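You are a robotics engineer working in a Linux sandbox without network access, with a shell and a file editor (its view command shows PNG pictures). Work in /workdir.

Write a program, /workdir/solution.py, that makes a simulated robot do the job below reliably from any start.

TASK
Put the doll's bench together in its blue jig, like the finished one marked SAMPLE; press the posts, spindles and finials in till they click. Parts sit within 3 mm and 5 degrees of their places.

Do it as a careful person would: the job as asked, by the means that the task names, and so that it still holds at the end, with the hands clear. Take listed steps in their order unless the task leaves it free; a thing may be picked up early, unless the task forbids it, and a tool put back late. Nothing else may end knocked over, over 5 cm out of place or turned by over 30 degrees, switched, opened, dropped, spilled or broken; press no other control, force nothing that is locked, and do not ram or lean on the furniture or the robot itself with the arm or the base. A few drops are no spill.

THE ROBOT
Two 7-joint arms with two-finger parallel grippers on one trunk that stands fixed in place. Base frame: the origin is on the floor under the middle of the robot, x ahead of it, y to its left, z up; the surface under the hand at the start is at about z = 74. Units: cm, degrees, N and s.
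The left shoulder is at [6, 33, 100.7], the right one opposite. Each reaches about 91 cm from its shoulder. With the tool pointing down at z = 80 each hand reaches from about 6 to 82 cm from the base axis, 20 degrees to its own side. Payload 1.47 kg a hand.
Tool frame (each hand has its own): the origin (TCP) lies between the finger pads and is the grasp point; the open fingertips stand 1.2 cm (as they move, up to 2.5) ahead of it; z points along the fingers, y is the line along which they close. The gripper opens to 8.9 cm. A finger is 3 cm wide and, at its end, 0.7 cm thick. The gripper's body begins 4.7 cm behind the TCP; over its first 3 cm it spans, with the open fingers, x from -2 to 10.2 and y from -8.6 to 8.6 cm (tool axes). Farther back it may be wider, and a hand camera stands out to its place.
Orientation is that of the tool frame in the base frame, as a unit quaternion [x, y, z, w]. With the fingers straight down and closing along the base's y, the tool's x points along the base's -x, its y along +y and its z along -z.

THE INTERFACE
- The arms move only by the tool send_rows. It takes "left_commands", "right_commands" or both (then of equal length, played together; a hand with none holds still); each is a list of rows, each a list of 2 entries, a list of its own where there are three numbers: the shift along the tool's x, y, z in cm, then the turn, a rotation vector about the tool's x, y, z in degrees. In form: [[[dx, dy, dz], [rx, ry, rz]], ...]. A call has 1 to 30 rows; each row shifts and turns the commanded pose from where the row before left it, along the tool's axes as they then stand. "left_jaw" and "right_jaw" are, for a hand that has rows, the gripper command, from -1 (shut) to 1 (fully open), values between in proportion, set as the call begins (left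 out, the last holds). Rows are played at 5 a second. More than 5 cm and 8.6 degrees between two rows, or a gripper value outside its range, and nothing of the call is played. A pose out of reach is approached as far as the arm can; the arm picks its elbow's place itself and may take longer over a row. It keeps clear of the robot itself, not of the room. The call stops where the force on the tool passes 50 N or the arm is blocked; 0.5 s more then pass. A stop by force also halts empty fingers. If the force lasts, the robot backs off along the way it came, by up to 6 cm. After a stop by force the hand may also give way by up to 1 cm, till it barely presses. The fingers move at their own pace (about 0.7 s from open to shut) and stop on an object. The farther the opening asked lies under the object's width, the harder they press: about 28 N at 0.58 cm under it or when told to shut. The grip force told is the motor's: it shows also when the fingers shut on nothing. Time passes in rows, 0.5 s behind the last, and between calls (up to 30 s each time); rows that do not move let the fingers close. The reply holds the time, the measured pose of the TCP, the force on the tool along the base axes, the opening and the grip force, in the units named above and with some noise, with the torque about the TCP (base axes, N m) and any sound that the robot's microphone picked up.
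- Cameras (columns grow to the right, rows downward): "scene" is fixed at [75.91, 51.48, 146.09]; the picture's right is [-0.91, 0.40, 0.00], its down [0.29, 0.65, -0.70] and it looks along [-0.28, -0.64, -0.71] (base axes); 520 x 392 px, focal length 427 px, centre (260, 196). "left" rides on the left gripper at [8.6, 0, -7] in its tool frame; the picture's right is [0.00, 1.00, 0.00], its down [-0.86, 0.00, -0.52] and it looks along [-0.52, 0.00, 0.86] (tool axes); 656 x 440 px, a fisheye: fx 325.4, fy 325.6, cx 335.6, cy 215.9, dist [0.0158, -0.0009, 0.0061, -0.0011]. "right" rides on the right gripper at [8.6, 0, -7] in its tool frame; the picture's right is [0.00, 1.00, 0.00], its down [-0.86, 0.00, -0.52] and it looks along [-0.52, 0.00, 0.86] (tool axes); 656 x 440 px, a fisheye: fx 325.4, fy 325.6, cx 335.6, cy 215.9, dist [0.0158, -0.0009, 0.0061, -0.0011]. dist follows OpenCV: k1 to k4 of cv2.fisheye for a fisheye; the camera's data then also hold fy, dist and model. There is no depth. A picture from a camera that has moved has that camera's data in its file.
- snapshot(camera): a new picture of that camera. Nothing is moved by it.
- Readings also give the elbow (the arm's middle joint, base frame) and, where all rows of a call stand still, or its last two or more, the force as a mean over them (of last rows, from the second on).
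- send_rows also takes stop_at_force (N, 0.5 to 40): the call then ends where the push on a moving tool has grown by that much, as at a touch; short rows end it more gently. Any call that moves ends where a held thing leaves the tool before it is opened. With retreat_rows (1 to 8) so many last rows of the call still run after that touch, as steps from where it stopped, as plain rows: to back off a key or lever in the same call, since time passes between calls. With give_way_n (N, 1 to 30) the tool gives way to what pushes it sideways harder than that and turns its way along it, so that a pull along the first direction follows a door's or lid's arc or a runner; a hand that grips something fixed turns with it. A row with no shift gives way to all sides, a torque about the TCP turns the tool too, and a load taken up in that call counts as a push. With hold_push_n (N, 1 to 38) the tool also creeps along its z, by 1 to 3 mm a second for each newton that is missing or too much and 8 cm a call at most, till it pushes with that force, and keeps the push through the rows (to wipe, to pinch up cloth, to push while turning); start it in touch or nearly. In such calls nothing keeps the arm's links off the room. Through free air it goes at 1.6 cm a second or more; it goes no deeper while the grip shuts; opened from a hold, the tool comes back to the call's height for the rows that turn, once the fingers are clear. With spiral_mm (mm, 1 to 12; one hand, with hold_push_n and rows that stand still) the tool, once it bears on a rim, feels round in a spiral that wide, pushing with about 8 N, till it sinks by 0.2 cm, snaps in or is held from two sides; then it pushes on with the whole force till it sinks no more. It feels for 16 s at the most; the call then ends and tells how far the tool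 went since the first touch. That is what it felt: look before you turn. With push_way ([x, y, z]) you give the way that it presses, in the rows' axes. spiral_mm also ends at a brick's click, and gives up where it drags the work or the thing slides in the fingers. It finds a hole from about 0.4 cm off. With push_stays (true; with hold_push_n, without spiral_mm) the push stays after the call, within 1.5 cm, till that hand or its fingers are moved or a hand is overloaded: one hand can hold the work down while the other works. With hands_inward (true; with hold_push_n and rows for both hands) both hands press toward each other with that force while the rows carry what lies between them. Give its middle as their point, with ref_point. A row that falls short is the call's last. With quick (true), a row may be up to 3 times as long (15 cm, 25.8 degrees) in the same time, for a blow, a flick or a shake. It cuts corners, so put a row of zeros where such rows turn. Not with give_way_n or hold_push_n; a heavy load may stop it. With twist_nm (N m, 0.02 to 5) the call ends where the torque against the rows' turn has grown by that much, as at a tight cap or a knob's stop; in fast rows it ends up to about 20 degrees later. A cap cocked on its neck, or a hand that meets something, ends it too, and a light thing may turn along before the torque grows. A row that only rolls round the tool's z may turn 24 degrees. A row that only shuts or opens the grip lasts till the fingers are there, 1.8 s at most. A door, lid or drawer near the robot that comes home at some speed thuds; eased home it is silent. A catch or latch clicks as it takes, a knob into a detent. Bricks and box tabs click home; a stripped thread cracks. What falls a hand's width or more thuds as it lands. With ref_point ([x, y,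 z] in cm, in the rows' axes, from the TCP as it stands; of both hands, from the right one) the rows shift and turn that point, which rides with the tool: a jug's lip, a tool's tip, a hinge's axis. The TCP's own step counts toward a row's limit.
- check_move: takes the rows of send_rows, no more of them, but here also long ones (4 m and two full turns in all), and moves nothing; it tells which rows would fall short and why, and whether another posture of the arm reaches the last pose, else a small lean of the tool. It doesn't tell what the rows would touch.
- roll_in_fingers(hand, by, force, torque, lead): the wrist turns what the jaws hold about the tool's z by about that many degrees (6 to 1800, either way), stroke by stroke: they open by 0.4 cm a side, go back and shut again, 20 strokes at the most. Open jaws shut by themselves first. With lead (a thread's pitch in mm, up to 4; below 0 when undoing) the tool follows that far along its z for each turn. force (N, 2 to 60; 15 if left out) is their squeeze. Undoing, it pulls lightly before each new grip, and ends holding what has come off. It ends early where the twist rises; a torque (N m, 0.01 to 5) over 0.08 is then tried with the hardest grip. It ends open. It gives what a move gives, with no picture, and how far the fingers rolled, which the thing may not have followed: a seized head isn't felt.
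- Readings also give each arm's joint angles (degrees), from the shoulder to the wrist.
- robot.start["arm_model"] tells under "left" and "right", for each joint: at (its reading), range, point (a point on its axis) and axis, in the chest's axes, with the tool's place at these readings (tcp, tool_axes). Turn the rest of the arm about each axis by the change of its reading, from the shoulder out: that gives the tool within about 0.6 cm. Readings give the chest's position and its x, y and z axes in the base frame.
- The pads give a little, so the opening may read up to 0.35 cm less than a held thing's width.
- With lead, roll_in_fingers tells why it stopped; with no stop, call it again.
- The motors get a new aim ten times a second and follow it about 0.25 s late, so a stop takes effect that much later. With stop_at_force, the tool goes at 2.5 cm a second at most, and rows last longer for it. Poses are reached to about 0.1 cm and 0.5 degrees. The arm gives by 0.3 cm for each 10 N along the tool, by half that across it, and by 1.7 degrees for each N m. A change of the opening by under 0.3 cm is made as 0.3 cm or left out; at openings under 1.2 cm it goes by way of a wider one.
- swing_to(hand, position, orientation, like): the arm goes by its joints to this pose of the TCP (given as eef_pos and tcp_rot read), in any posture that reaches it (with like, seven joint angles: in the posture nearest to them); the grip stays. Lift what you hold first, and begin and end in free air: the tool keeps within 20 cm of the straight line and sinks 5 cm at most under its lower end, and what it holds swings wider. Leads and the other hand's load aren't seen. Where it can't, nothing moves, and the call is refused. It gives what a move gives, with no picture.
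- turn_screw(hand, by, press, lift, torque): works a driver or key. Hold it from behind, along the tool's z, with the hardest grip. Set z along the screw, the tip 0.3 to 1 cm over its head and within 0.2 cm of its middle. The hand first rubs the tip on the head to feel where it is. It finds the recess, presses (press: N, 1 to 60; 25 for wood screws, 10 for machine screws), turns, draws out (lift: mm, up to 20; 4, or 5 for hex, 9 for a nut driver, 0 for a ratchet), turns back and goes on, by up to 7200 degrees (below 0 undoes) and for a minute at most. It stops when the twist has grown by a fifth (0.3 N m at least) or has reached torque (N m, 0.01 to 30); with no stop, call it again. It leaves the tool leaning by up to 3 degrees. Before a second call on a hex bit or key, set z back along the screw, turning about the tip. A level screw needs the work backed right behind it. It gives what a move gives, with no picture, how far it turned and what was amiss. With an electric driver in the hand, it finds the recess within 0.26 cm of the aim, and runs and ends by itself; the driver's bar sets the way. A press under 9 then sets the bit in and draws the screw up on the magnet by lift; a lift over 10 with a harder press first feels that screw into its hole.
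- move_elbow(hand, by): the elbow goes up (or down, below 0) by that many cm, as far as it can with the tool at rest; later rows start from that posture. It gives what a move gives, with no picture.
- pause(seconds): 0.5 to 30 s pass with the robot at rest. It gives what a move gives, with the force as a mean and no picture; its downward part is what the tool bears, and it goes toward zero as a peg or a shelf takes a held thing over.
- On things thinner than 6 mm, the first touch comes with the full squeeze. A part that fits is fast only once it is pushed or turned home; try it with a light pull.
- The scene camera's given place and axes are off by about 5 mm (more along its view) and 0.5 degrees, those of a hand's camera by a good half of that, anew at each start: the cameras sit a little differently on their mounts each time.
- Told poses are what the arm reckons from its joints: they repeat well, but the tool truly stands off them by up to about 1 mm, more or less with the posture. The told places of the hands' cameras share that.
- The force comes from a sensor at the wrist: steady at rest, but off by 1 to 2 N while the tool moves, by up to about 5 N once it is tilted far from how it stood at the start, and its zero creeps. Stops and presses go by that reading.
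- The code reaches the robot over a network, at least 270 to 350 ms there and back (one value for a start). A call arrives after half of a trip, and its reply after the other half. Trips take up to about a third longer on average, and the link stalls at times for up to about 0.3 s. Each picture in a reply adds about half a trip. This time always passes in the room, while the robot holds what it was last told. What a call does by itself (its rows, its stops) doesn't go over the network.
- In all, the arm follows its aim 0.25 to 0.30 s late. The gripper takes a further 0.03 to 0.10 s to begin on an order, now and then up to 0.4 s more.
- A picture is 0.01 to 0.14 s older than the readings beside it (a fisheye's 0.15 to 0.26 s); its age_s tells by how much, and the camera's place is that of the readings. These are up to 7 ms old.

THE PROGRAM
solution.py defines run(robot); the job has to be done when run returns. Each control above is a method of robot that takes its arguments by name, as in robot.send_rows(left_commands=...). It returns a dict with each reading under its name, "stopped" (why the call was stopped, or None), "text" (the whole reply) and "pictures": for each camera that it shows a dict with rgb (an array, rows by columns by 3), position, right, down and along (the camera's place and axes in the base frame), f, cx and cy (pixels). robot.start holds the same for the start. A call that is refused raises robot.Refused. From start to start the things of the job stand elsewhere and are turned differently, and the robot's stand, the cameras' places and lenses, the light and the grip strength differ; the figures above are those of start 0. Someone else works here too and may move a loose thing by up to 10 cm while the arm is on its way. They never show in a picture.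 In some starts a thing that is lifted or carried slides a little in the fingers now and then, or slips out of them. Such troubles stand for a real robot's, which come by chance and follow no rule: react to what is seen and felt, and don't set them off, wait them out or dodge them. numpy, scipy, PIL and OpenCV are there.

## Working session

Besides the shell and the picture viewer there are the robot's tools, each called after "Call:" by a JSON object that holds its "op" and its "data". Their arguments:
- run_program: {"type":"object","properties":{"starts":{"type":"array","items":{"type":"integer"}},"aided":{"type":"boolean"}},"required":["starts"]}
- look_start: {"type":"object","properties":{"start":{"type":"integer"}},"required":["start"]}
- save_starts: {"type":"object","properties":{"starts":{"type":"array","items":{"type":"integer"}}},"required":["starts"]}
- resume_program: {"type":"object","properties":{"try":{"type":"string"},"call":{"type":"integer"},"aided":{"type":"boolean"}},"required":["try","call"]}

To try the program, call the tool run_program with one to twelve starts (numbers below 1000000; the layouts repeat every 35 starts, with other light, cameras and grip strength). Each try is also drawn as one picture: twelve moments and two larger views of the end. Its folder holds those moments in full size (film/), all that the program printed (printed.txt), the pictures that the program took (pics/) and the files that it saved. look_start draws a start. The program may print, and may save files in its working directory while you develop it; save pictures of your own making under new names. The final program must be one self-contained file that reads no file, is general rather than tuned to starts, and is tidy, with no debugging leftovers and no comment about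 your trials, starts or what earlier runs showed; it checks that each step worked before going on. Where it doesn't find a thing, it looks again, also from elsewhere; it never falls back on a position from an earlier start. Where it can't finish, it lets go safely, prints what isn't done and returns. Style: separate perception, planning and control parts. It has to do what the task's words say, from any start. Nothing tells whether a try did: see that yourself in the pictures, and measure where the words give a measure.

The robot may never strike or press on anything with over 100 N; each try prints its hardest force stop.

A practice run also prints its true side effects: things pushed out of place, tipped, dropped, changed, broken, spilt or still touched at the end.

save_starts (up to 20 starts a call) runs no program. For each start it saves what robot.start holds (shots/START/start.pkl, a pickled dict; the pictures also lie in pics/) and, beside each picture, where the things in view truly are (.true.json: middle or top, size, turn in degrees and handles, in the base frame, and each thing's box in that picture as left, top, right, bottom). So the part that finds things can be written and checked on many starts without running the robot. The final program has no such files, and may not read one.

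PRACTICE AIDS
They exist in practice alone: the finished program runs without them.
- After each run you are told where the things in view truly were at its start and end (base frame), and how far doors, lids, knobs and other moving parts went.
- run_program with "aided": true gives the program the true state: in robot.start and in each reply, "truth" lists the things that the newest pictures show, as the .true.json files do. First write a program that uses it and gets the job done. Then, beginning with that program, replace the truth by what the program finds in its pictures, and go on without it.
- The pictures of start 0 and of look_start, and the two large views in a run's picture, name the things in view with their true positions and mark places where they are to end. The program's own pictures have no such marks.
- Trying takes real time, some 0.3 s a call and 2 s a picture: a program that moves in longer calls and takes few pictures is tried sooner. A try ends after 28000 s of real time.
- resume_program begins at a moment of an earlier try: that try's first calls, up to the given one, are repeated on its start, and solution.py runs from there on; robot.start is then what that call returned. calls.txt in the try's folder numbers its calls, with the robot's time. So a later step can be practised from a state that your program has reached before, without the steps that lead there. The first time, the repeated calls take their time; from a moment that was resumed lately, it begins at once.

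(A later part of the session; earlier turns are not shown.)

Call:
{"op": "run_program", "data": {"starts": [261,257,260,273,266,249]}}

```text
start 261: the program ran to its end; ended at 1409 s after 590 calls; force stops 0; side effects: none; picture: runs/041_start261/film.png
truly, at the start (base frame, cm): blue leg jig middle [62.5, 2.0, 76.7], turned -90.0 degrees; doll bench leg middle [55.0, 34.2, 79.4], turned -90.0 degrees; doll bench leg middle [55.0, 29.8, 79.4], turned -90.0 degrees; doll bench leg middle [55.0, 25.4, 79.4], turned -90.0 degrees; doll bench leg middle [55.0, 21.0, 79.4], turned -90.0 degrees; doll bench seat middle [46.9, 24.9, 75.7], turned 89.0 degrees; crest rail middle [84.1, -7.6, 74.8], turned 80.0 degrees; pale back spindle middle [68.0, -15.5, 79.6], turned -90.0 degrees; pale back spindle middle [68.0, -19.9, 79.6], turned -90.0 degrees; pale back spindle middle [68.0, -24.3, 79.6], turned -90.0 degrees; pale back spindle middle [68.0, -28.7, 79.6], turned -90.0 degrees; pale back spindle middle [68.0, -33.1, 79.6], turned -90.0 degrees; thick back post middle [68.0, 31.0, 79.6], turned -90.0 degrees; thick back post middle [68.0, 25.0, 79.6], turned -90.0 degrees; acorn finial middle [63.0, -34.5, 75.7], turned -22.0 degrees; acorn finial middle [44.7, -6.0, 74.7], turned -112.0 degrees
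truly, at the end (base frame, cm): blue leg jig middle [62.5, 2.0, 76.7], turned -90.0 degrees; doll bench leg middle [60.7, -6.0, 79.8], turned 121.0 degrees; doll bench leg middle [64.3, -6.0, 79.8], turned -178.0 degrees; doll bench leg middle [64.3, 10.0, 79.8], turned -29.0 degrees; doll bench leg middle [60.7, 10.0, 79.8], turned -29.0 degrees; doll bench seat middle [62.5, 1.9, 84.0], turned -90.0 degrees; crest rail middle [64.4, 2.0, 93.1], turned 90.0 degrees; pale back spindle middle [64.4, 1.9, 88.2], turned -106.0 degrees; pale back spindle middle [64.5, 8.5, 88.2], turned -135.0 degrees; pale back spindle middle [64.5, 5.2, 88.2], turned -135.0 degrees; pale back spindle middle [64.4, -1.4, 88.2], turned -60.0 degrees; pale back spindle middle [64.4, -4.7, 88.2], turned 119.0 degrees; thick back post middle [64.4, -8.1, 88.2], turned -166.0 degrees; thick back post middle [64.5, 11.9, 88.2], turned -120.0 degrees; acorn finial middle [64.4, -8.0, 95.1], turned -75.0 degrees; acorn finial middle [64.4, 12.0, 95.1], turned -90.0 degrees
t1409 #159 The bench is put together.
t1409 #159 real 1320 cpu 83 MB 262

start 257: the program ran to its end; ended at 1580 s after 659 calls; force stops 0; side effects: none; picture: runs/041_start257/film.png
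truly, at the start (base frame, cm): blue leg jig middle [67.5, -8.0, 76.7], turned -90.0 degrees; doll bench leg middle [60.0, 24.2, 79.4], turned -90.0 degrees; doll bench leg middle [60.0, 19.8, 79.4], turned -90.0 degrees; doll bench leg middle [60.0, 15.4, 79.4], turned -90.0 degrees; doll bench leg middle [60.0, 11.0, 79.4], turned -90.0 degrees; doll bench seat middle [47.7, -16.6, 75.5], turned 9.0 degrees; crest rail middle [88.4, -7.9, 75.3], turned -98.0 degrees; pale back spindle middle [73.0, -25.5, 79.6], turned -90.0 degrees; pale back spindle middle [73.0, -29.9, 79.6], turned -90.0 degrees; pale back spindle middle [73.0, -34.3, 79.6], turned -90.0 degrees; pale back spindle middle [73.0, -38.7, 79.6], turned -90.0 degrees; pale back spindle middle [73.0, -43.1, 79.6], turned -90.0 degrees; thick back post middle [73.0, 21.0, 79.6], turned -90.0 degrees; thick back post middle [73.0, 15.0, 79.6], turned -90.0 degrees; acorn finial middle [66.1, -22.7, 75.7], turned 80.0 degrees; acorn finial middle [56.9, -34.8, 75.7], turned -84.0 degrees
truly, at the end (base frame, cm): blue leg jig middle [67.5, -8.0, 76.7], turned -90.0 degrees; doll bench leg middle [69.3, -0.1, 79.8], turned -31.0 degrees; doll bench leg middle [65.7, -16.0, 79.8], turned -75.0 degrees; doll bench leg middle [69.3, -16.1, 79.8], turned -105.0 degrees; doll bench seat middle [67.6, -8.1, 84.0], turned -90.0 degrees; crest rail middle [69.5, -8.1, 93.1], turned 90.0 degrees; pale back spindle middle [69.5, -1.5, 88.2], turned -105.0 degrees; pale back spindle middle [69.5, -14.7, 88.2], turned 134.0 degrees; pale back spindle middle [69.5, -8.1, 88.2], turned -106.0 degrees; pale back spindle middle [69.5, -4.8, 88.2], turned 45.0 degrees; pale back spindle middle [69.5, -11.4, 88.2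], turned -61.0 degrees; thick back post middle [69.5, 1.9, 88.2], turned -121.0 degrees; thick back post middle [69.5, -18.1, 88.2], turned -90.0 degrees; acorn finial middle [69.5, -18.1, 95.1], turned -176.0 degrees; acorn finial middle [69.4, 1.9, 95.1], turned 50.0 degrees
t448 #58 Setback: the seat is no longer where it was seen
t1316 #156 Setback: the right hand fell short of its aim
t1580 #182 The bench is put together.
t1580 #182 real 1445 cpu 91 MB 268

start 260: the program ran to its end; ended at 1342 s after 556 calls; force stops 0; side effects: none; picture: runs/041_start260/film.png
truly, at the start (base frame, cm): blue leg jig middle [62.5, 2.0, 76.7], turned -90.0 degrees; doll bench leg middle [55.0, 34.2, 79.4], turned -90.0 degrees; doll bench leg middle [55.0, 29.8, 79.4], turned -90.0 degrees; doll bench leg middle [55.0, 25.4, 79.4], turned -90.0 degrees; doll bench leg middle [55.0, 21.0, 79.4], turned -90.0 degrees; doll bench seat middle [44.1, 11.3, 75.6], turned -162.0 degrees; crest rail middle [43.3, -3.3, 76.0], turned 164.0 degrees; pale back spindle middle [68.0, -15.5, 79.6], turned -90.0 degrees; pale back spindle middle [68.0, -19.9, 79.6], turned -90.0 degrees; pale back spindle middle [68.0, -24.3, 79.6], turned -90.0 degrees; pale back spindle middle [68.0, -28.7, 79.6], turned -90.0 degrees; pale back spindle middle [68.0, -33.1, 79.6], turned -90.0 degrees; thick back post middle [68.0, 31.0, 79.6], turned -90.0 degrees; thick back post middle [68.0, 25.0, 79.6], turned -90.0 degrees; acorn finial middle [70.8, -38.7, 75.7], turned -116.0 degrees; acorn finial middle [82.9, -8.6, 74.7], turned -98.0 degrees
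truly, at the end (base frame, cm): blue leg jig middle [62.5, 2.0, 76.7], turned -90.0 degrees; doll bench seat middle [62.6, 2.0, 84.0], turned -90.0 degrees; crest rail middle [64.4, 2.0, 93.1], turned 90.0 degrees; pale back spindle middle [64.5, 5.3, 88.2], turned -135.0 degrees; pale back spindle middle [64.5, -1.3, 88.2], turned 104.0 degrees; pale back spindle middle [64.4, -4.6, 88.2], turned -60.0 degrees; pale back spindle middle [64.5, 8.6, 88.2], turned -135.0 degrees; pale back spindle middle [64.5, 2.0, 88.2], turned -91.0 degrees; thick back post middle [64.5, 12.0, 88.2], turned -120.0 degrees; thick back post middle [64.4, -8.0, 88.2], turned -166.0 degrees; acorn finial middle [64.4, -8.0, 95.1], turned -150.0 degrees; acorn finial middle [64.5, 12.0, 95.1], turned 168.0 degrees
t1342 #146 The bench is put together.
t1342 #146 real 1277 cpu 75 MB 231

start 273: the program ran to its end; ended at 1482 s after 620 calls; force stops 0; side effects: none; picture: runs/041_start273/film.png
truly, at the start (base frame, cm): blue leg jig middle [62.5, 7.0, 76.7], turned -90.0 degrees; doll bench leg middle [55.0, 39.2, 79.4], turned -90.0 degrees; doll bench leg middle [55.0, 34.8, 79.4], turned -90.0 degrees; doll bench leg middle [55.0, 30.4, 79.4], turned -90.0 degrees; doll bench leg middle [55.0, 26.0, 79.4], turned -90.0 degrees; doll bench seat middle [46.6, 5.6, 75.6], turned -91.0 degrees; crest rail middle [81.0, -14.6, 76.2], turned -65.0 degrees; pale back spindle middle [68.0, -10.5, 79.6], turned -90.0 degrees; pale back spindle middle [68.0, -14.9, 79.6], turned -90.0 degrees; pale back spindle middle [68.0, -19.3, 79.6], turned -90.0 degrees; pale back spindle middle [68.0, -23.7, 79.6], turned -90.0 degrees; pale back spindle middle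 [68.0, -28.1, 79.6], turned -90.0 degrees; thick back post middle [68.0, 36.0, 79.6], turned -90.0 degrees; thick back post middle [68.0, 30.0, 79.6], turned -90.0 degrees; acorn finial middle [53.4, -10.4, 75.7], turned -118.0 degrees; acorn finial middle [48.2, -8.2, 75.7], turned -170.0 degrees
truly, at the end (base frame, cm): blue leg jig middle [62.5, 7.0, 76.7], turned -90.0 degrees; doll bench leg middle [64.3, 15.0, 79.8], turned -29.0 degrees; doll bench leg middle [64.3, -1.0, 79.8], turned -75.0 degrees; doll bench seat middle [62.5, 6.9, 84.0], turned -90.0 degrees; crest rail middle [64.5, 6.9, 93.1], turned 90.0 degrees; pale back spindle middle [64.5, 6.9, 88.2], turned -136.0 degrees; pale back spindle middle [64.4, 3.6, 88.2], turned -105.0 degrees; pale back spindle middle [64.5, 10.2, 88.2], turned -136.0 degrees; pale back spindle middle [64.4, 0.3, 88.2], turned 106.0 degrees; pale back spindle middle [64.5, 13.5, 88.2], turned -134.0 degrees; thick back post middle [64.5, 16.9, 88.2], turned 45.0 degrees; thick back post middle [64.4, -3.1, 88.2], turned -132.0 degrees; acorn finial middle [64.4, 16.9, 95.1], turned 118.0 degrees; acorn finial middle [64.5, -3.1, 95.1], turned -166.0 degrees
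t401 #57 Setback: the seat is no longer where it was seen
t1482 #165 The bench is put together.
t1482 #165 real 1388 cpu 78 MB 228

start 266: the program ran to its end; ended at 1447 s after 596 calls; force stops 0; side effects: none; picture: runs/041_start266/film.png
truly, at the start (base frame, cm): blue leg jig middle [62.5, -8.0, 76.7], turned -90.0 degrees; doll bench leg middle [55.0, 24.2, 79.4], turned -90.0 degrees; doll bench leg middle [55.0, 19.8, 79.4], turned -90.0 degrees; doll bench leg middle [55.0, 15.4, 79.4], turned -90.0 degrees; doll bench leg middle [55.0, 11.0, 79.4], turned -90.0 degrees; doll bench seat middle [45.3, -19.4, 75.5], turned 109.0 degrees; crest rail middle [80.2, 6.7, 76.3], turned 116.0 degrees; pale back spindle middle [68.0, -25.5, 79.6], turned -90.0 degrees; pale back spindle middle [68.0, -29.9, 79.6], turned -90.0 degrees; pale back spindle middle [68.0, -34.3, 79.6], turned -90.0 degrees; pale back spindle middle [68.0, -38.7, 79.6], turned -90.0 degrees; pale back spindle middle [68.0, -43.1, 79.6], turned -90.0 degrees; thick back post middle [68.0, 21.0, 79.6], turned -90.0 degrees; thick back post middle [68.0, 15.0, 79.6], turned -90.0 degrees; acorn finial middle [78.4, -8.0, 75.7], turned 69.0 degrees; acorn finial middle [63.5, -28.3, 75.7], turned 156.0 degrees
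truly, at the end (base frame, cm): blue leg jig middle [62.5, -8.0, 76.7], turned -90.0 degrees; doll bench leg middle [60.7, 0.0, 79.8], turned 120.0 degrees; doll bench leg middle [64.3, -0.1, 79.8], turned 30.0 degrees; doll bench leg middle [60.7, -16.0, 79.8], turned -75.0 degrees; doll bench leg middle [64.3, -16.0, 79.8], turned 166.0 degrees; doll bench seat middle [62.5, -8.1, 84.0], turned -90.0 degrees; crest rail middle [64.5, -8.1, 93.1], turned 90.0 degrees; thick back post middle [64.4, 1.9, 88.2], turned -90.0 degrees; acorn finial middle [64.4, 1.9, 95.1], turned 59.0 degrees; acorn finial middle [64.5, -18.1, 95.1], turned 167.0 degrees
t1338 #147 Setback: the right hand fell short of its aim
t1447 #161 The bench is put together.
t1447 #161 real 1318 cpu 82 MB 264

start 249: the program ran to its end; ended at 3733 s after 1669 calls; force stops 0; side effects: none; picture: runs/041_start249/film.png
truly, at the start (base frame, cm): blue leg jig middle [62.5, -8.0, 76.7], turned -90.0 degrees; doll bench leg middle [55.0, 24.2, 79.4], turned -90.0 degrees; doll bench leg middle [55.0, 19.8, 79.4], turned -90.0 degrees; doll bench leg middle [55.0, 15.4, 79.4], turned -90.0 degrees; doll bench leg middle [55.0, 11.0, 79.4], turned -90.0 degrees; doll bench seat middle [74.5, 5.1, 75.8], turned -93.0 degrees; crest rail middle [75.3, -32.2, 76.3], turned -67.0 degrees; pale back spindle middle [68.0, -25.5, 79.6], turned -90.0 degrees; pale back spindle middle [68.0, -29.9, 79.6], turned -90.0 degrees; pale back spindle middle [68.0, -34.3, 79.6], turned -90.0 degrees; pale back spindle middle [68.0, -38.7, 79.6], turned -90.0 degrees; pale back spindle middle [68.0, -43.1, 79.6], turned -90.0 degrees; thick back post middle [68.0, 21.0, 79.6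], turned -90.0 degrees; thick back post middle [68.0, 15.0, 79.6], turned -90.0 degrees; acorn finial middle [77.5, -11.3, 75.7], turned -53.0 degrees; acorn finial middle [51.6, -13.4, 75.7], turned 34.0 degrees
truly, at the end (base frame, cm): blue leg jig middle [62.5, -2.0, 76.7], turned -90.0 degrees; doll bench leg middle [60.7, 6.0, 79.8], turned -45.0 degrees; doll bench leg middle [64.3, 6.0, 79.8], turned 15.0 degrees; doll bench leg middle [60.7, -9.9, 79.8], turned 180.0 degrees; doll bench leg middle [64.3, -10.0, 79.8], turned -92.0 degrees; doll bench seat middle [70.7, -0.3, 75.8], turned -90.0 degrees; crest rail middle [75.3, -32.2, 76.3], turned -67.0 degrees; pale back spindle middle [68.0, -25.5, 79.6], turned -90.0 degrees; pale back spindle middle [68.0, -29.9, 79.6], turned -90.0 degrees; pale back spindle middle [68.0, -34.3, 79.6], turned -90.0 degrees; pale back spindle middle [68.0, -38.7, 79.6], turned -90.0 degrees; pale back spindle middle [68.0, -43.1, 79.6], turned -90.0 degrees; thick back post middle [68.0, 21.0, 79.6], turned -90.0 degrees; thick back post middle [68.0, 15.0, 79.6], turned -90.0 degrees; acorn finial middle [42.2, 6.4, 74.8], turned 135.0 degrees; acorn finial middle [51.5, -13.2, 75.8], turned 124.0 degrees
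t155 #24 Setback: the right camera's views of the jig don't agree
t585 #83 Setback: the seat slipped out of the fingers
t2344 #372 Setback: no seat was found that can be got at
t2426 #389 Setback: no seat was found that can be got at
t2513 #406 Setback: no seat was found that can be got at
t2589 #423 Setback: no seat was found that can be got at
t2671 #440 Setback: no seat was found that can be got at
t2757 #457 Setback: no seat was found that can be got at
t2842 #474 Setback: no seat was found that can be got at
t2917 #491 Setback: no seat was found that can be got at
t2995 #508 Setback: no seat was found that can be got at
t3076 #525 Setback: no seat was found that can be got at
t3163 #542 Setback: no seat was found that can be got at
t3237 #559 Setback: no seat was found that can be got at
t3317 #576 Setback: no seat was found that can be got at
t3397 #593 Setback: no seat was found that can be got at
t3480 #610 Setback: no seat was found that can be got at
t3562 #627 Setback: no seat was found that can be got at
t3641 #644 Setback: no seat was found that can be got at
t3724 #661 Setback: no seat was found that can be got at
t3733 #661 Not done: seat not in place, post not in place, post not in place, spindle not in place, spindle not in place, spindle not in place, spindle not in place, spindle not in place, crest rail not in place, finial not in place, finial not in place
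t3733 #661 real 2713 cpu 236 MB 261
```

```bash
cd /workdir && grep -E '^(SHOVE|PICK|>>>>|PUT|HAND|STEP)|refit' runs/041_start249/detail.txt | cut -c1-150 | awk 'NR>22' | head -90
```

```text
PICK t493 ('leg', 'left', array([55. , 24.2, 79.5]), 'cost 0.9 lean 10', 0)
  refit recheck moved [ 0.    0.04 -0.01] turn 0.2 sup 0.95 n110
STEP 10 t519.9
STEP 11 t548.2
STEP 12 t548.2
PICK t548 ('seat', 'left', array([74.5,  5.1, 75.8]), 'cost 3.5 lean 30', 4)
  refit study moved [0.02 0.02 0.1 ] turn 0.1 sup 0.92 n410
PICK t568 ('seat', 'left', array([74.5,  5.1, 75.9]), 'cost 3.5 lean 30', 4)
  refit recheck moved [0.01 0.04 0.01] turn 0.0 sup 0.90 n164
STEP 13 t582.2
>>>> Setback: the seat slipped out of the fingers
STEP 14 t645.5
  refit study moved [-0.05 -0.02  0.02] turn 0.1 sup 0.89 n399
SHOVE drag seat [70.6 -0.4 75.9] right cost 10.8 lean 15 [71.4  0.  79.7] [ 2.5 -0.   0. ]
STEP 15 t746.1
  refit study moved [ 0.06  0.02 -0.07] turn 180.0 sup 0.89 n403
SHOVE drag seat [70.6 -0.4 75.9] right cost 10.8 lean 15 [71.5 -8.7 79.7] [ 1.7 -4.7  0. ]
STEP 16 t852.5
  refit study moved [ 0.03 -0.    0.  ] turn 0.2 sup 0.89 n402
SHOVE drag seat [70.7 -0.4 75.9] right cost 10.8 lean 15 [71.5 -9.2 79.7] [ 1.7 -4.7  0. ]
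STEP 17 t959.4
  refit study moved [-0.01 -0.04  0.06] turn 179.9 sup 0.89 n400
SHOVE drag seat [70.7 -0.4 75.9] left cost 10.8 lean 15 [71.4 -0.8 79.7] [ 2.5 -0.   0. ]
STEP 18 t1070.7
  refit study moved [0.   0.02 0.05] turn 0.2 sup 0.88 n401
SHOVE drag seat [70.6 -0.4 75.9] right cost 10.9 lean 15 [71.5 -0.4 79.7] [2.5 0.  0. ]
STEP 19 t1176.2
  refit study moved [-0.05 -0.03  0.04] turn 0.0 sup 0.86 n400
SHOVE drag seat [70.7 -0.4 75.9] right cost 10.8 lean 15 [71.4  0.  79.7] [ 2.5 -0.   0. ]
STEP 20 t1277.0
  refit study moved [0.13 0.04 0.02] turn 179.9 sup 0.88 n399
SHOVE drag seat [70.6 -0.4 75.9] right cost 10.8 lean 15 [71.5 -8.7 79.7] [ 1.7 -4.7  0. ]
STEP 21 t1385.5
  refit study moved [-0.   -0.02  0.06] turn 0.1 sup 0.89 n401
SHOVE drag seat [70.6 -0.4 75.9] right cost 10.8 lean 15 [71.5 -9.2 79.7] [ 1.7 -4.7  0. ]
STEP 22 t1490.7
  refit study moved [-0.02 -0.05 -0.01] turn 0.1 sup 0.88 n400
SHOVE drag seat [70.6 -0.4 75.9] right cost 10.9 lean 15 [71.5 -0.4 79.7] [2.5 0.  0. ]
STEP 23 t1594.0
  refit study moved [ 0.06  0.03 -0.04] turn 0.1 sup 0.89 n400
SHOVE drag seat [70.7 -0.4 75.9] right cost 10.8 lean 15 [71.4  0.1 79.7] [2.5 0.  0. ]
STEP 24 t1699.2
  refit study moved [-0.05  0.   -0.02] turn 0.4 sup 0.86 n404
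SHOVE drag seat [70.7 -0.4 75.9] right cost 10.8 lean 15 [71.5 -8.7 79.7] [ 1.7 -4.7  0. ]
STEP 25 t1804.1
  refit study moved [-0.04 -0.03 -0.02] turn 0.1 sup 0.89 n402
SHOVE drag seat [70.7 -0.4 75.9] right cost 10.8 lean 15 [71.5 -9.2 79.7] [ 1.7 -4.7  0. ]
STEP 26 t1907.2
  refit study moved [0.   0.03 0.02] turn 0.3 sup 0.88 n402
SHOVE drag seat [70.6 -0.4 75.9] right cost 10.9 lean 15 [71.3 -9.6 79.7] [ 1.7 -4.7  0. ]
STEP 27 t2009.0
  refit study moved [-0.04 -0.05  0.06] turn 0.1 sup 0.88 n400
SHOVE drag seat [70.7 -0.4 75.9] right cost 10.8 lean 15 [71.4  0.  79.7] [2.5 0.  0. ]
STEP 28 t2113.7
  refit study moved [ 0.05  0.01 -0.04] turn 0.2 sup 0.88 n404
SHOVE drag seat [70.7 -0.4 75.9] right cost 10.8 lean 15 [71.5 -8.8 79.7] [ 1.7 -4.7  0. ]
STEP 29 t2217.5
  refit study moved [ 0.04  0.01 -0.  ] turn 179.9 sup 0.88 n401
SHOVE drag seat [70.7 -0.4 75.9] right cost 10.9 lean 15 [71.5 -9.2 79.7] [ 1.7 -4.7  0. ]
STEP 30 t2320.6
  refit study moved [-0.05 -0.02 -0.01] turn 0.4 sup 0.90 n400
>>>> Setback: no seat was found that can be got at
STEP 31 t2402.1
  refit study moved [ 0.02  0.01 -0.04] turn 0.1 sup 0.77 n408
>>>> Setback: no seat was found that can be got at
STEP 32 t2488.4
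  refit study moved [-0.02 -0.01  0.06] turn 0.2 sup 0.90 n402
>>>> Setback: no seat was found that can be got at
STEP 33 t2569.6
  refit study moved [ 0.14 -0.04  0.1 ] turn 179.9 sup 0.91 n397
>>>> Setback: no seat was found that can be got at
STEP 34 t2647.1
  refit study moved [0.04 0.01 0.05] turn 0.1 sup 0.87 n403
>>>> Setback: no seat was found that can be got at
STEP 35 t2730.9
  refit study moved [-0.07 -0.04  0.07] turn 179.9 sup 0.82 n406
>>>> Setback: no seat was found that can be got at
STEP 36 t2814.0
  refit study moved [0.07 0.07 0.04] turn 0.1 sup 0.89 n402
>>>> Setback: no seat was found that can be got at
STEP 37 t2899.3
  refit study moved [0.05 0.01 0.05] turn 0.3 sup 0.88 n400
>>>> Setback: no seat was found that can be got at
STEP 38 t2970.9
  refit study moved [-0.03 -0.03 -0.06] turn 0.1 sup 0.89 n397
>>>> Setback: no seat was found that can be got at
STEP 39 t3051.6
  refit study moved [0.02 0.04 0.03] turn 180.0 sup 0.81 n409
>>>> Setback: no seat was found that can be got at
STEP 40 t3134.4
```

View /workdir/runs/041_start249/film.png

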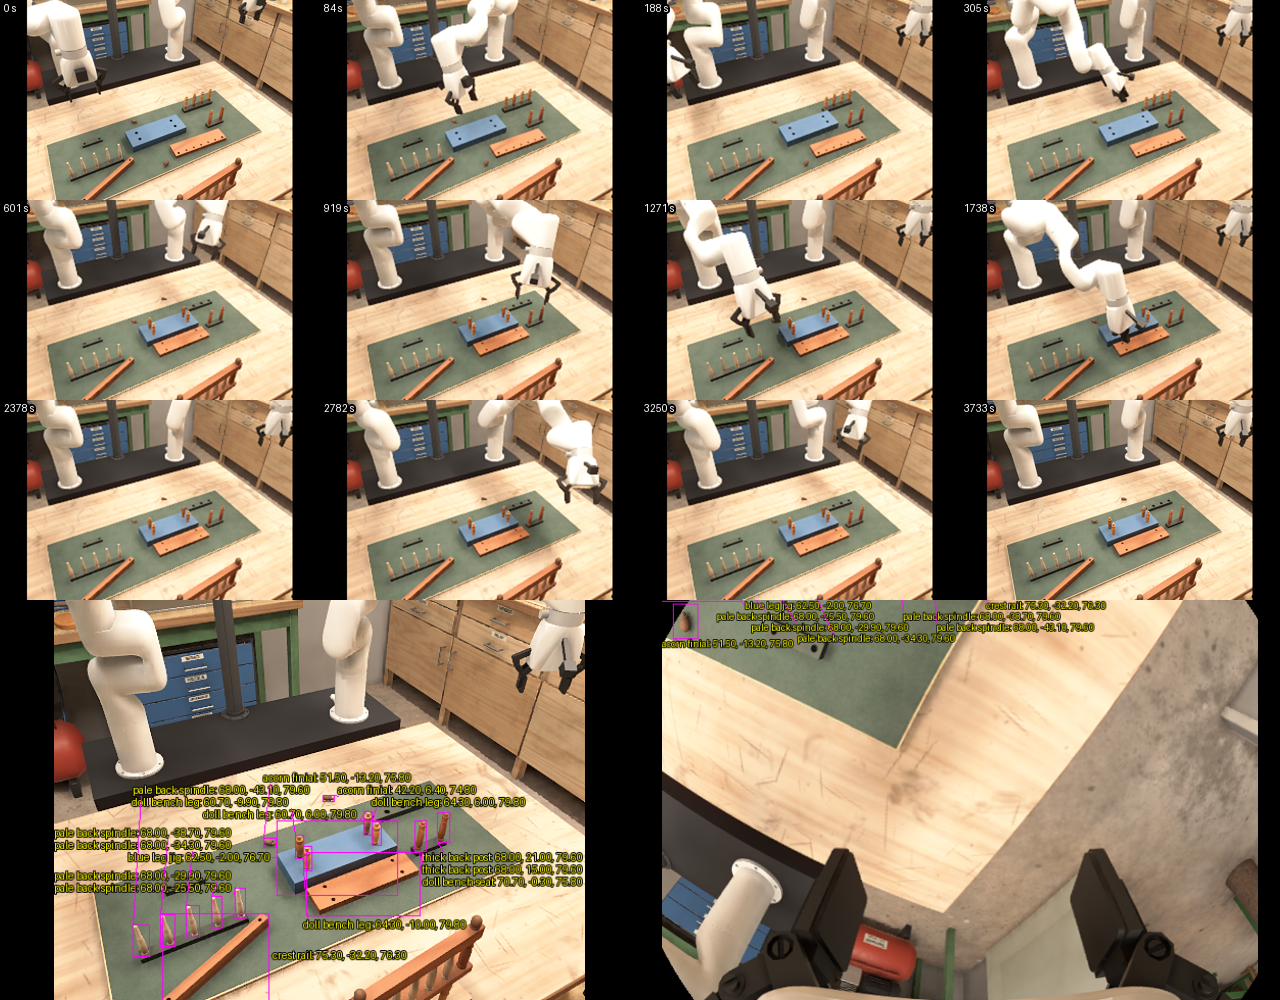

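```bash
cd /workdir && grep -A6 -E '^SHOVE' runs/041_start249/detail.txt | cut -c1-170 | head -24; grep -B14 -A3 "slipped" runs/041_start249/detail.txt | cut -c1-200; for s in 257 266; do grep -B12 "fell short" runs/041_start$s/detail.txt | cut -c1-230; done
```

```text
SHOVE drag seat [70.6 -0.4 75.9] right cost 10.8 lean 15 [71.4  0.  79.7] [ 2.5 -0.   0. ]
      r t676.2 n1 p[70.71 -4.04 85.53] e[0. 0. 0.] a[0. 0. 0.] F[-0.1  0.2  0.5] g0.00 [-1.0]  
      r t681.2 n20 p[71.36  0.06 83.14] e[-0.03  0.01 -0.06] a[-0.1  0.4 -0. ] F[-0.3  0.2  0.1] g0.00   
      r t686.4 n22 p[71.36  0.01 79.34] e[-0.03 -0.04  0.54] a[ 0.  -0.1  0. ] F[-0.2  0.4  0.9] g0.00 [3] row 21 (right hand): F; row's line, as far along as the tool go
      r t690.0 n13 p[73.88  0.01 79.34] e[-0.01 -0.04  0.01] a[ 0.  -0.  -0.1] F[-4.2 -0.8  7. ] g0.00 [5, True]  
      r t692.6 n7 p[73.9   0.06 82.71] e[ 0.02  0.05 -0.13] a[ 0.  -0.2  0.1] F[-0.1  0.3  0.5] g0.00 [12]  
      r t697.2 n17 p[ 56.   -55.05 100.45] e[ 0.01 -0.06 -0.24] a[ 0.3 -0.2  0.1] F[-0.3  0.4  0.4] g0.00   
--
SHOVE drag seat [70.6 -0.4 75.9] right cost 10.8 lean 15 [71.5 -8.7 79.7] [ 1.7 -4.7  0. ]
      r t779.3 n1 p[70.59 -4.21 85.61] e[0.   0.02 0.05] a[-0.1 -0.1 -0.1] F[-0.2  0.2  0.4] g0.00 [-1.0]  
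      r t784.4 n20 p[71.43 -8.7  83.28] e[-0.02  0.04  0.05] a[ 0. -0. -0.] F[-0.4  0.4  0.3] g0.00   
      r t789.9 n23 p[71.48 -8.65 79.33] e[0.03 0.09 0.5 ] a[ 0.1 -0.  -0.1] F[0.  0.6 0.8] g0.00 [3] row 23 (right hand): F; row's line, as far along as the tool got 
      r t794.3 n17 p[ 73.15 -13.48  78.85] e[-0.01 -0.05 -0.49] a[ 0.1 -0.  -0.1] F[-0.4  0.2  0.2] g0.00 [5, True]  
      r t796.9 n7 p[ 73.16 -13.44  82.06] e[ 0.01  0.04 -0.29] a[0. 0. 0.] F[-0.4  0.3  0.3] g0.00 [12]  
      r t801.7 n19 p[ 56.07 -54.93 100.48] e[ 0.08  0.06 -0.21] a[ 0.1 -0.2  0.3] F[-0.4  0.4  0.4] g0.00   
--
SHOVE drag seat [70.7 -0.4 75.9] right cost 10.8 lean 15 [71.5 -9.2 79.7] [ 1.7 -4.7  0. ]
      r t881.8 n1 p[70.68 -4.16 85.63] e[0.   0.   0.01] a[0. 0. 0.] F[-0.2  0.2  0.2] g0.00 [-1.0]  
      r t886.0 n16 p[71.55 -9.14 83.2 ] e[ 0.03  0.06 -0.02] a[ 0.2 -0.   0.2] F[-0.5  0.3  0.3] g0.00   
      r t891.6 n22 p[71.6  -9.15 79.34] e[0.08 0.05 0.52] a[ 0.3 -0.   0.1] F[-0.1  0.3  0.8] g0.00 [3] row 22 (right hand): F; row's line, as far along as the tool got 
      r t896.2 n18 p[ 73.26 -13.87  78.93] e[ 0.03  0.02 -0.41] a[-0.1  0.1 -0.3] F[-0.2  0.3  0.1] g0.00 [5, True]  
      r t898.5 n7 p[ 73.25 -13.88  82.14] e[-0.01 -0.01 -0.29] a[-0.  -0.1 -0. ] F[-0.2  0.3 -0.2] g0.00 [12]  
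      r t903.4 n19 p[ 56.01 -55.09 100.27] e[ 0.02 -0.1  -0.42] a[ 0.  -0.6  0.1] F[-0.3  0.   0. ] g0.00   
--
      l t568.4 n21 p[73.52  8.83 85.49] e[-0.    0.11  0.03] a[ 0.1 -0.   0. ] F[0.  0.2 0.5] g8.88   
      picture 81 study left
  refit study moved [0.02 0.02 0.1 ] turn 0.1 sup 0.92 n410
PICK t568 ('seat', 'left', array([74.5,  5.1, 75.9]), 'cost 3.5 lean 30', 4)
      l t571.0 n1 p[73.51  8.78 85.49] e[-0.01 -0.05  0.  ] a[ 0.  -0.  -0.1] F[0.  0.1 0.6] g6.99 [0.5730337078651684]  
      l t573.4 n6 p[74.54  6.18 81.34] e[-0.03 -0.07  0.01] a[0.1 0.  0.2] F[0.  0.3 0.6] g6.99   
      picture 82 recheck left
  refit recheck moved [0.01 0.04 0.01] turn 0.0 sup 0.90 n164
      l t575.5 n2 p[74.61  6.27 80.8 ] e[ 0.03 -0.02 -0.05] a[ 0.1  0.  -0.5] F[-0.2  0.4  0.4] g6.99   
      l t578.5 n10 p[74.59  6.26 77.86] e[ 0.01 -0.03  0.01] a[0.1 0.  0.2] F[-0.1  0.3  0.6] g6.99 [3.5]  
      l t580.4 n1 p[74.58  6.27 77.88] e[ 0.   -0.02  0.03] a[0.1 0.  0.2] F[0.  0.6 0.5] g5.80 [-1.0]  
      l t582.2 n4 p[74.59  6.3  81.3 ] e[ 0.01  0.01 -0.05] a[ 0.1 -0.   0. ] F[-0.2  0.2 -0.8] g5.80   
STEP 13 t582.2
      l t585.2 n10 p[62.5  -0.86 89.13] e[-0.04 -0.    0.07] a[-0.3 -0.1  0.5] F[-0.3  0.1  0.5] g0.00  row 10 (left hand): the held thing left the tool; the commanded pose is now the measured one 
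>>>> Setback: the seat slipped out of the fingers
      l t587.5 n7 p[62.5  -0.84 92.6 ] e[ 0.    0.02 -0.03] a[ 0.  -0.  -0.2] F[-0.1  0.3  0.5] g0.00 [12]  
      l t593.0 n22 p[ 56.08  55.07 100.73] e[0.09 0.06 0.04] a[ 0.1 -0.  -0. ] F[-0.1 -0.1  0.6] g0.00   
      l t594.8 n1 p[ 56.09  55.03 100.74] e[ 0.01 -0.04  0.01] a[0.  0.1 0. ] F[-0.1 -0.1  0.7] g8.88 [1.0]  
      r t1298.7 n13 p[ 67.7  -18.56  96.38] e[ 0.1  -0.05  0.93] a[0.2 0.  0.1] F[ 1.  -0.3 -0.2] g1.50 [3] row 11 (right hand): F; row's line, as far along as the tool got 
  lower 3 N depth 0.63 [ 1.  -0.3 -0.2] False
      r t1300.0 n1 p[ 67.7  -18.56  96.38] e[ 0.1  -0.05 -0.  ] a[0.2 0.  0.1] F[ 1.  -0.4 -1.2] g2.92 [-0.33932584269662913]  
      r t1301.8 n4 p[ 67.62 -18.54  99.82] e[ 0.02 -0.03 -0.06] a[ 0.3  0.  -0. ] F[ 1.  -0.1 -1.4] g2.92   
      picture 154 judge right
      picture 155 judge left
  judge views 2 base 0.90 n620 [67.7  -8.12 76.77] yaw -90.3 tilt 0.3 part 0.96 n114 rel [0.02 0.01 0.07] yaw 0.0 tilt 0.6 rival 0 ['0.96', '0.95']
STEP 44 t1301.8
PRESS t1302 right cost 2.5 lean 10
      l t1310.6 n28 p[ 56.07  55.01 100.74] e[0.06 0.02 0.02] a[ 0.1  0.1 -0. ] F[-1.  -0.3 -0.3] g8.87   
      r t1311.9 n1 p[ 67.63 -18.55  99.81] e[ 0.01 -0.01 -0.01] a[-0.1 -0.   0.1] F[ 0.9 -0.2 -1.3] g0.00 [-1.0]  
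      r t1316.1 n19 p[ 68.49 -18.24 107.28] e[-0.59 -0.32  5.97] a[  4.4 -24.6  10.8] F[ 1.1 -0.2  0. ] g0.00   
>>>> Setback: the right hand fell short of its aim
      r t1319.4 n13 p[ 62.71 -18.51  96.13] e[-0.05  0.09  0.94] a[ 0.2 -0.4 -0. ] F[ 0.5 -0.8  2.3] g1.48 [3] row 10 (right hand): F; row's line, as far along as the tool got 
  lower 3 N depth 0.65 [ 0.5 -0.8  2.3] False
      r t1320.7 n1 p[ 62.71 -18.52  96.12] e[-0.05  0.08 -0.02] a[ 0.2 -0.3  0. ] F[ 0.4 -0.9  1.1] g2.93 [-0.33932584269662913]  
      r t1322.4 n4 p[ 62.66 -18.54  99.61] e[-0.1   0.06 -0.03] a[ 0.2 -0.4 -0. ] F[ 0.4 -0.3  0.6] g2.93   
      picture 145 judge right
      picture 146 judge left
  judge views 2 base 0.89 n475 [62.61 -7.97 76.77] yaw -90.0 tilt 0.0 part 0.93 n112 rel [ 0.02 -0.01  0.09] yaw 0.1 tilt 0.2 rival 0 ['0.93', '0.93']
STEP 48 t1322.4
PRESS t1322 right cost 1.1 lean 0
      l t1332.1 n28 p[ 56.02  55.03 100.64] e[-0.    0.02 -0.06] a[ 0.1 -0.  -0. ] F[0.4 0.8 0. ] g8.87   
      r t1333.6 n1 p[ 62.68 -18.54  99.59] e[ 0.02  0.   -0.02] a[-0.3  0.3 -0.1] F[ 0.2 -0.2  0.5] g0.00 [-1.0]  
      r t1337.7 n18 p[ 64.11 -18.13 101.27] e[-0.41 -0.15 -0.02] a[  4.  -20.3   6.6] F[ 0.1 -0.7 -0.6] g0.00   
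>>>> Setback: the right hand fell short of its aim
```

```bash
cd /workdir && ls && wc -l src/* && grep -n "drags" -r src | head -40
```

```text
__pycache__
bak
build.sh
dev
pics
runs
shots
solution.py
src
start0
view
   148 src/a_geo.py
   249 src/b1_view.py
   199 src/b2_fit.py
   335 src/b3_find.py
   331 src/c1_plan.py
   237 src/c2_grasp.py
   294 src/c3_scene.py
   243 src/d_ctl.py
   232 src/e1_look.py
   326 src/e2_job.py
  2594 total
src/e2_job.py:83:        if not shove.drags:
src/c2_grasp.py:168:    drags: bool = False     # whether the fingers bear on its top instead
src/c2_grasp.py:191:                                    drags=True)
src/c3_scene.py:164:        poses, costs = tip_poses(True) if shove.drags else shoving_poses(lie_of(part)[3])
src/c3_scene.py:166:        stroke = pose(shove.way * (shove.stroke + 0.6 * (not shove.drags))) - pose()
```

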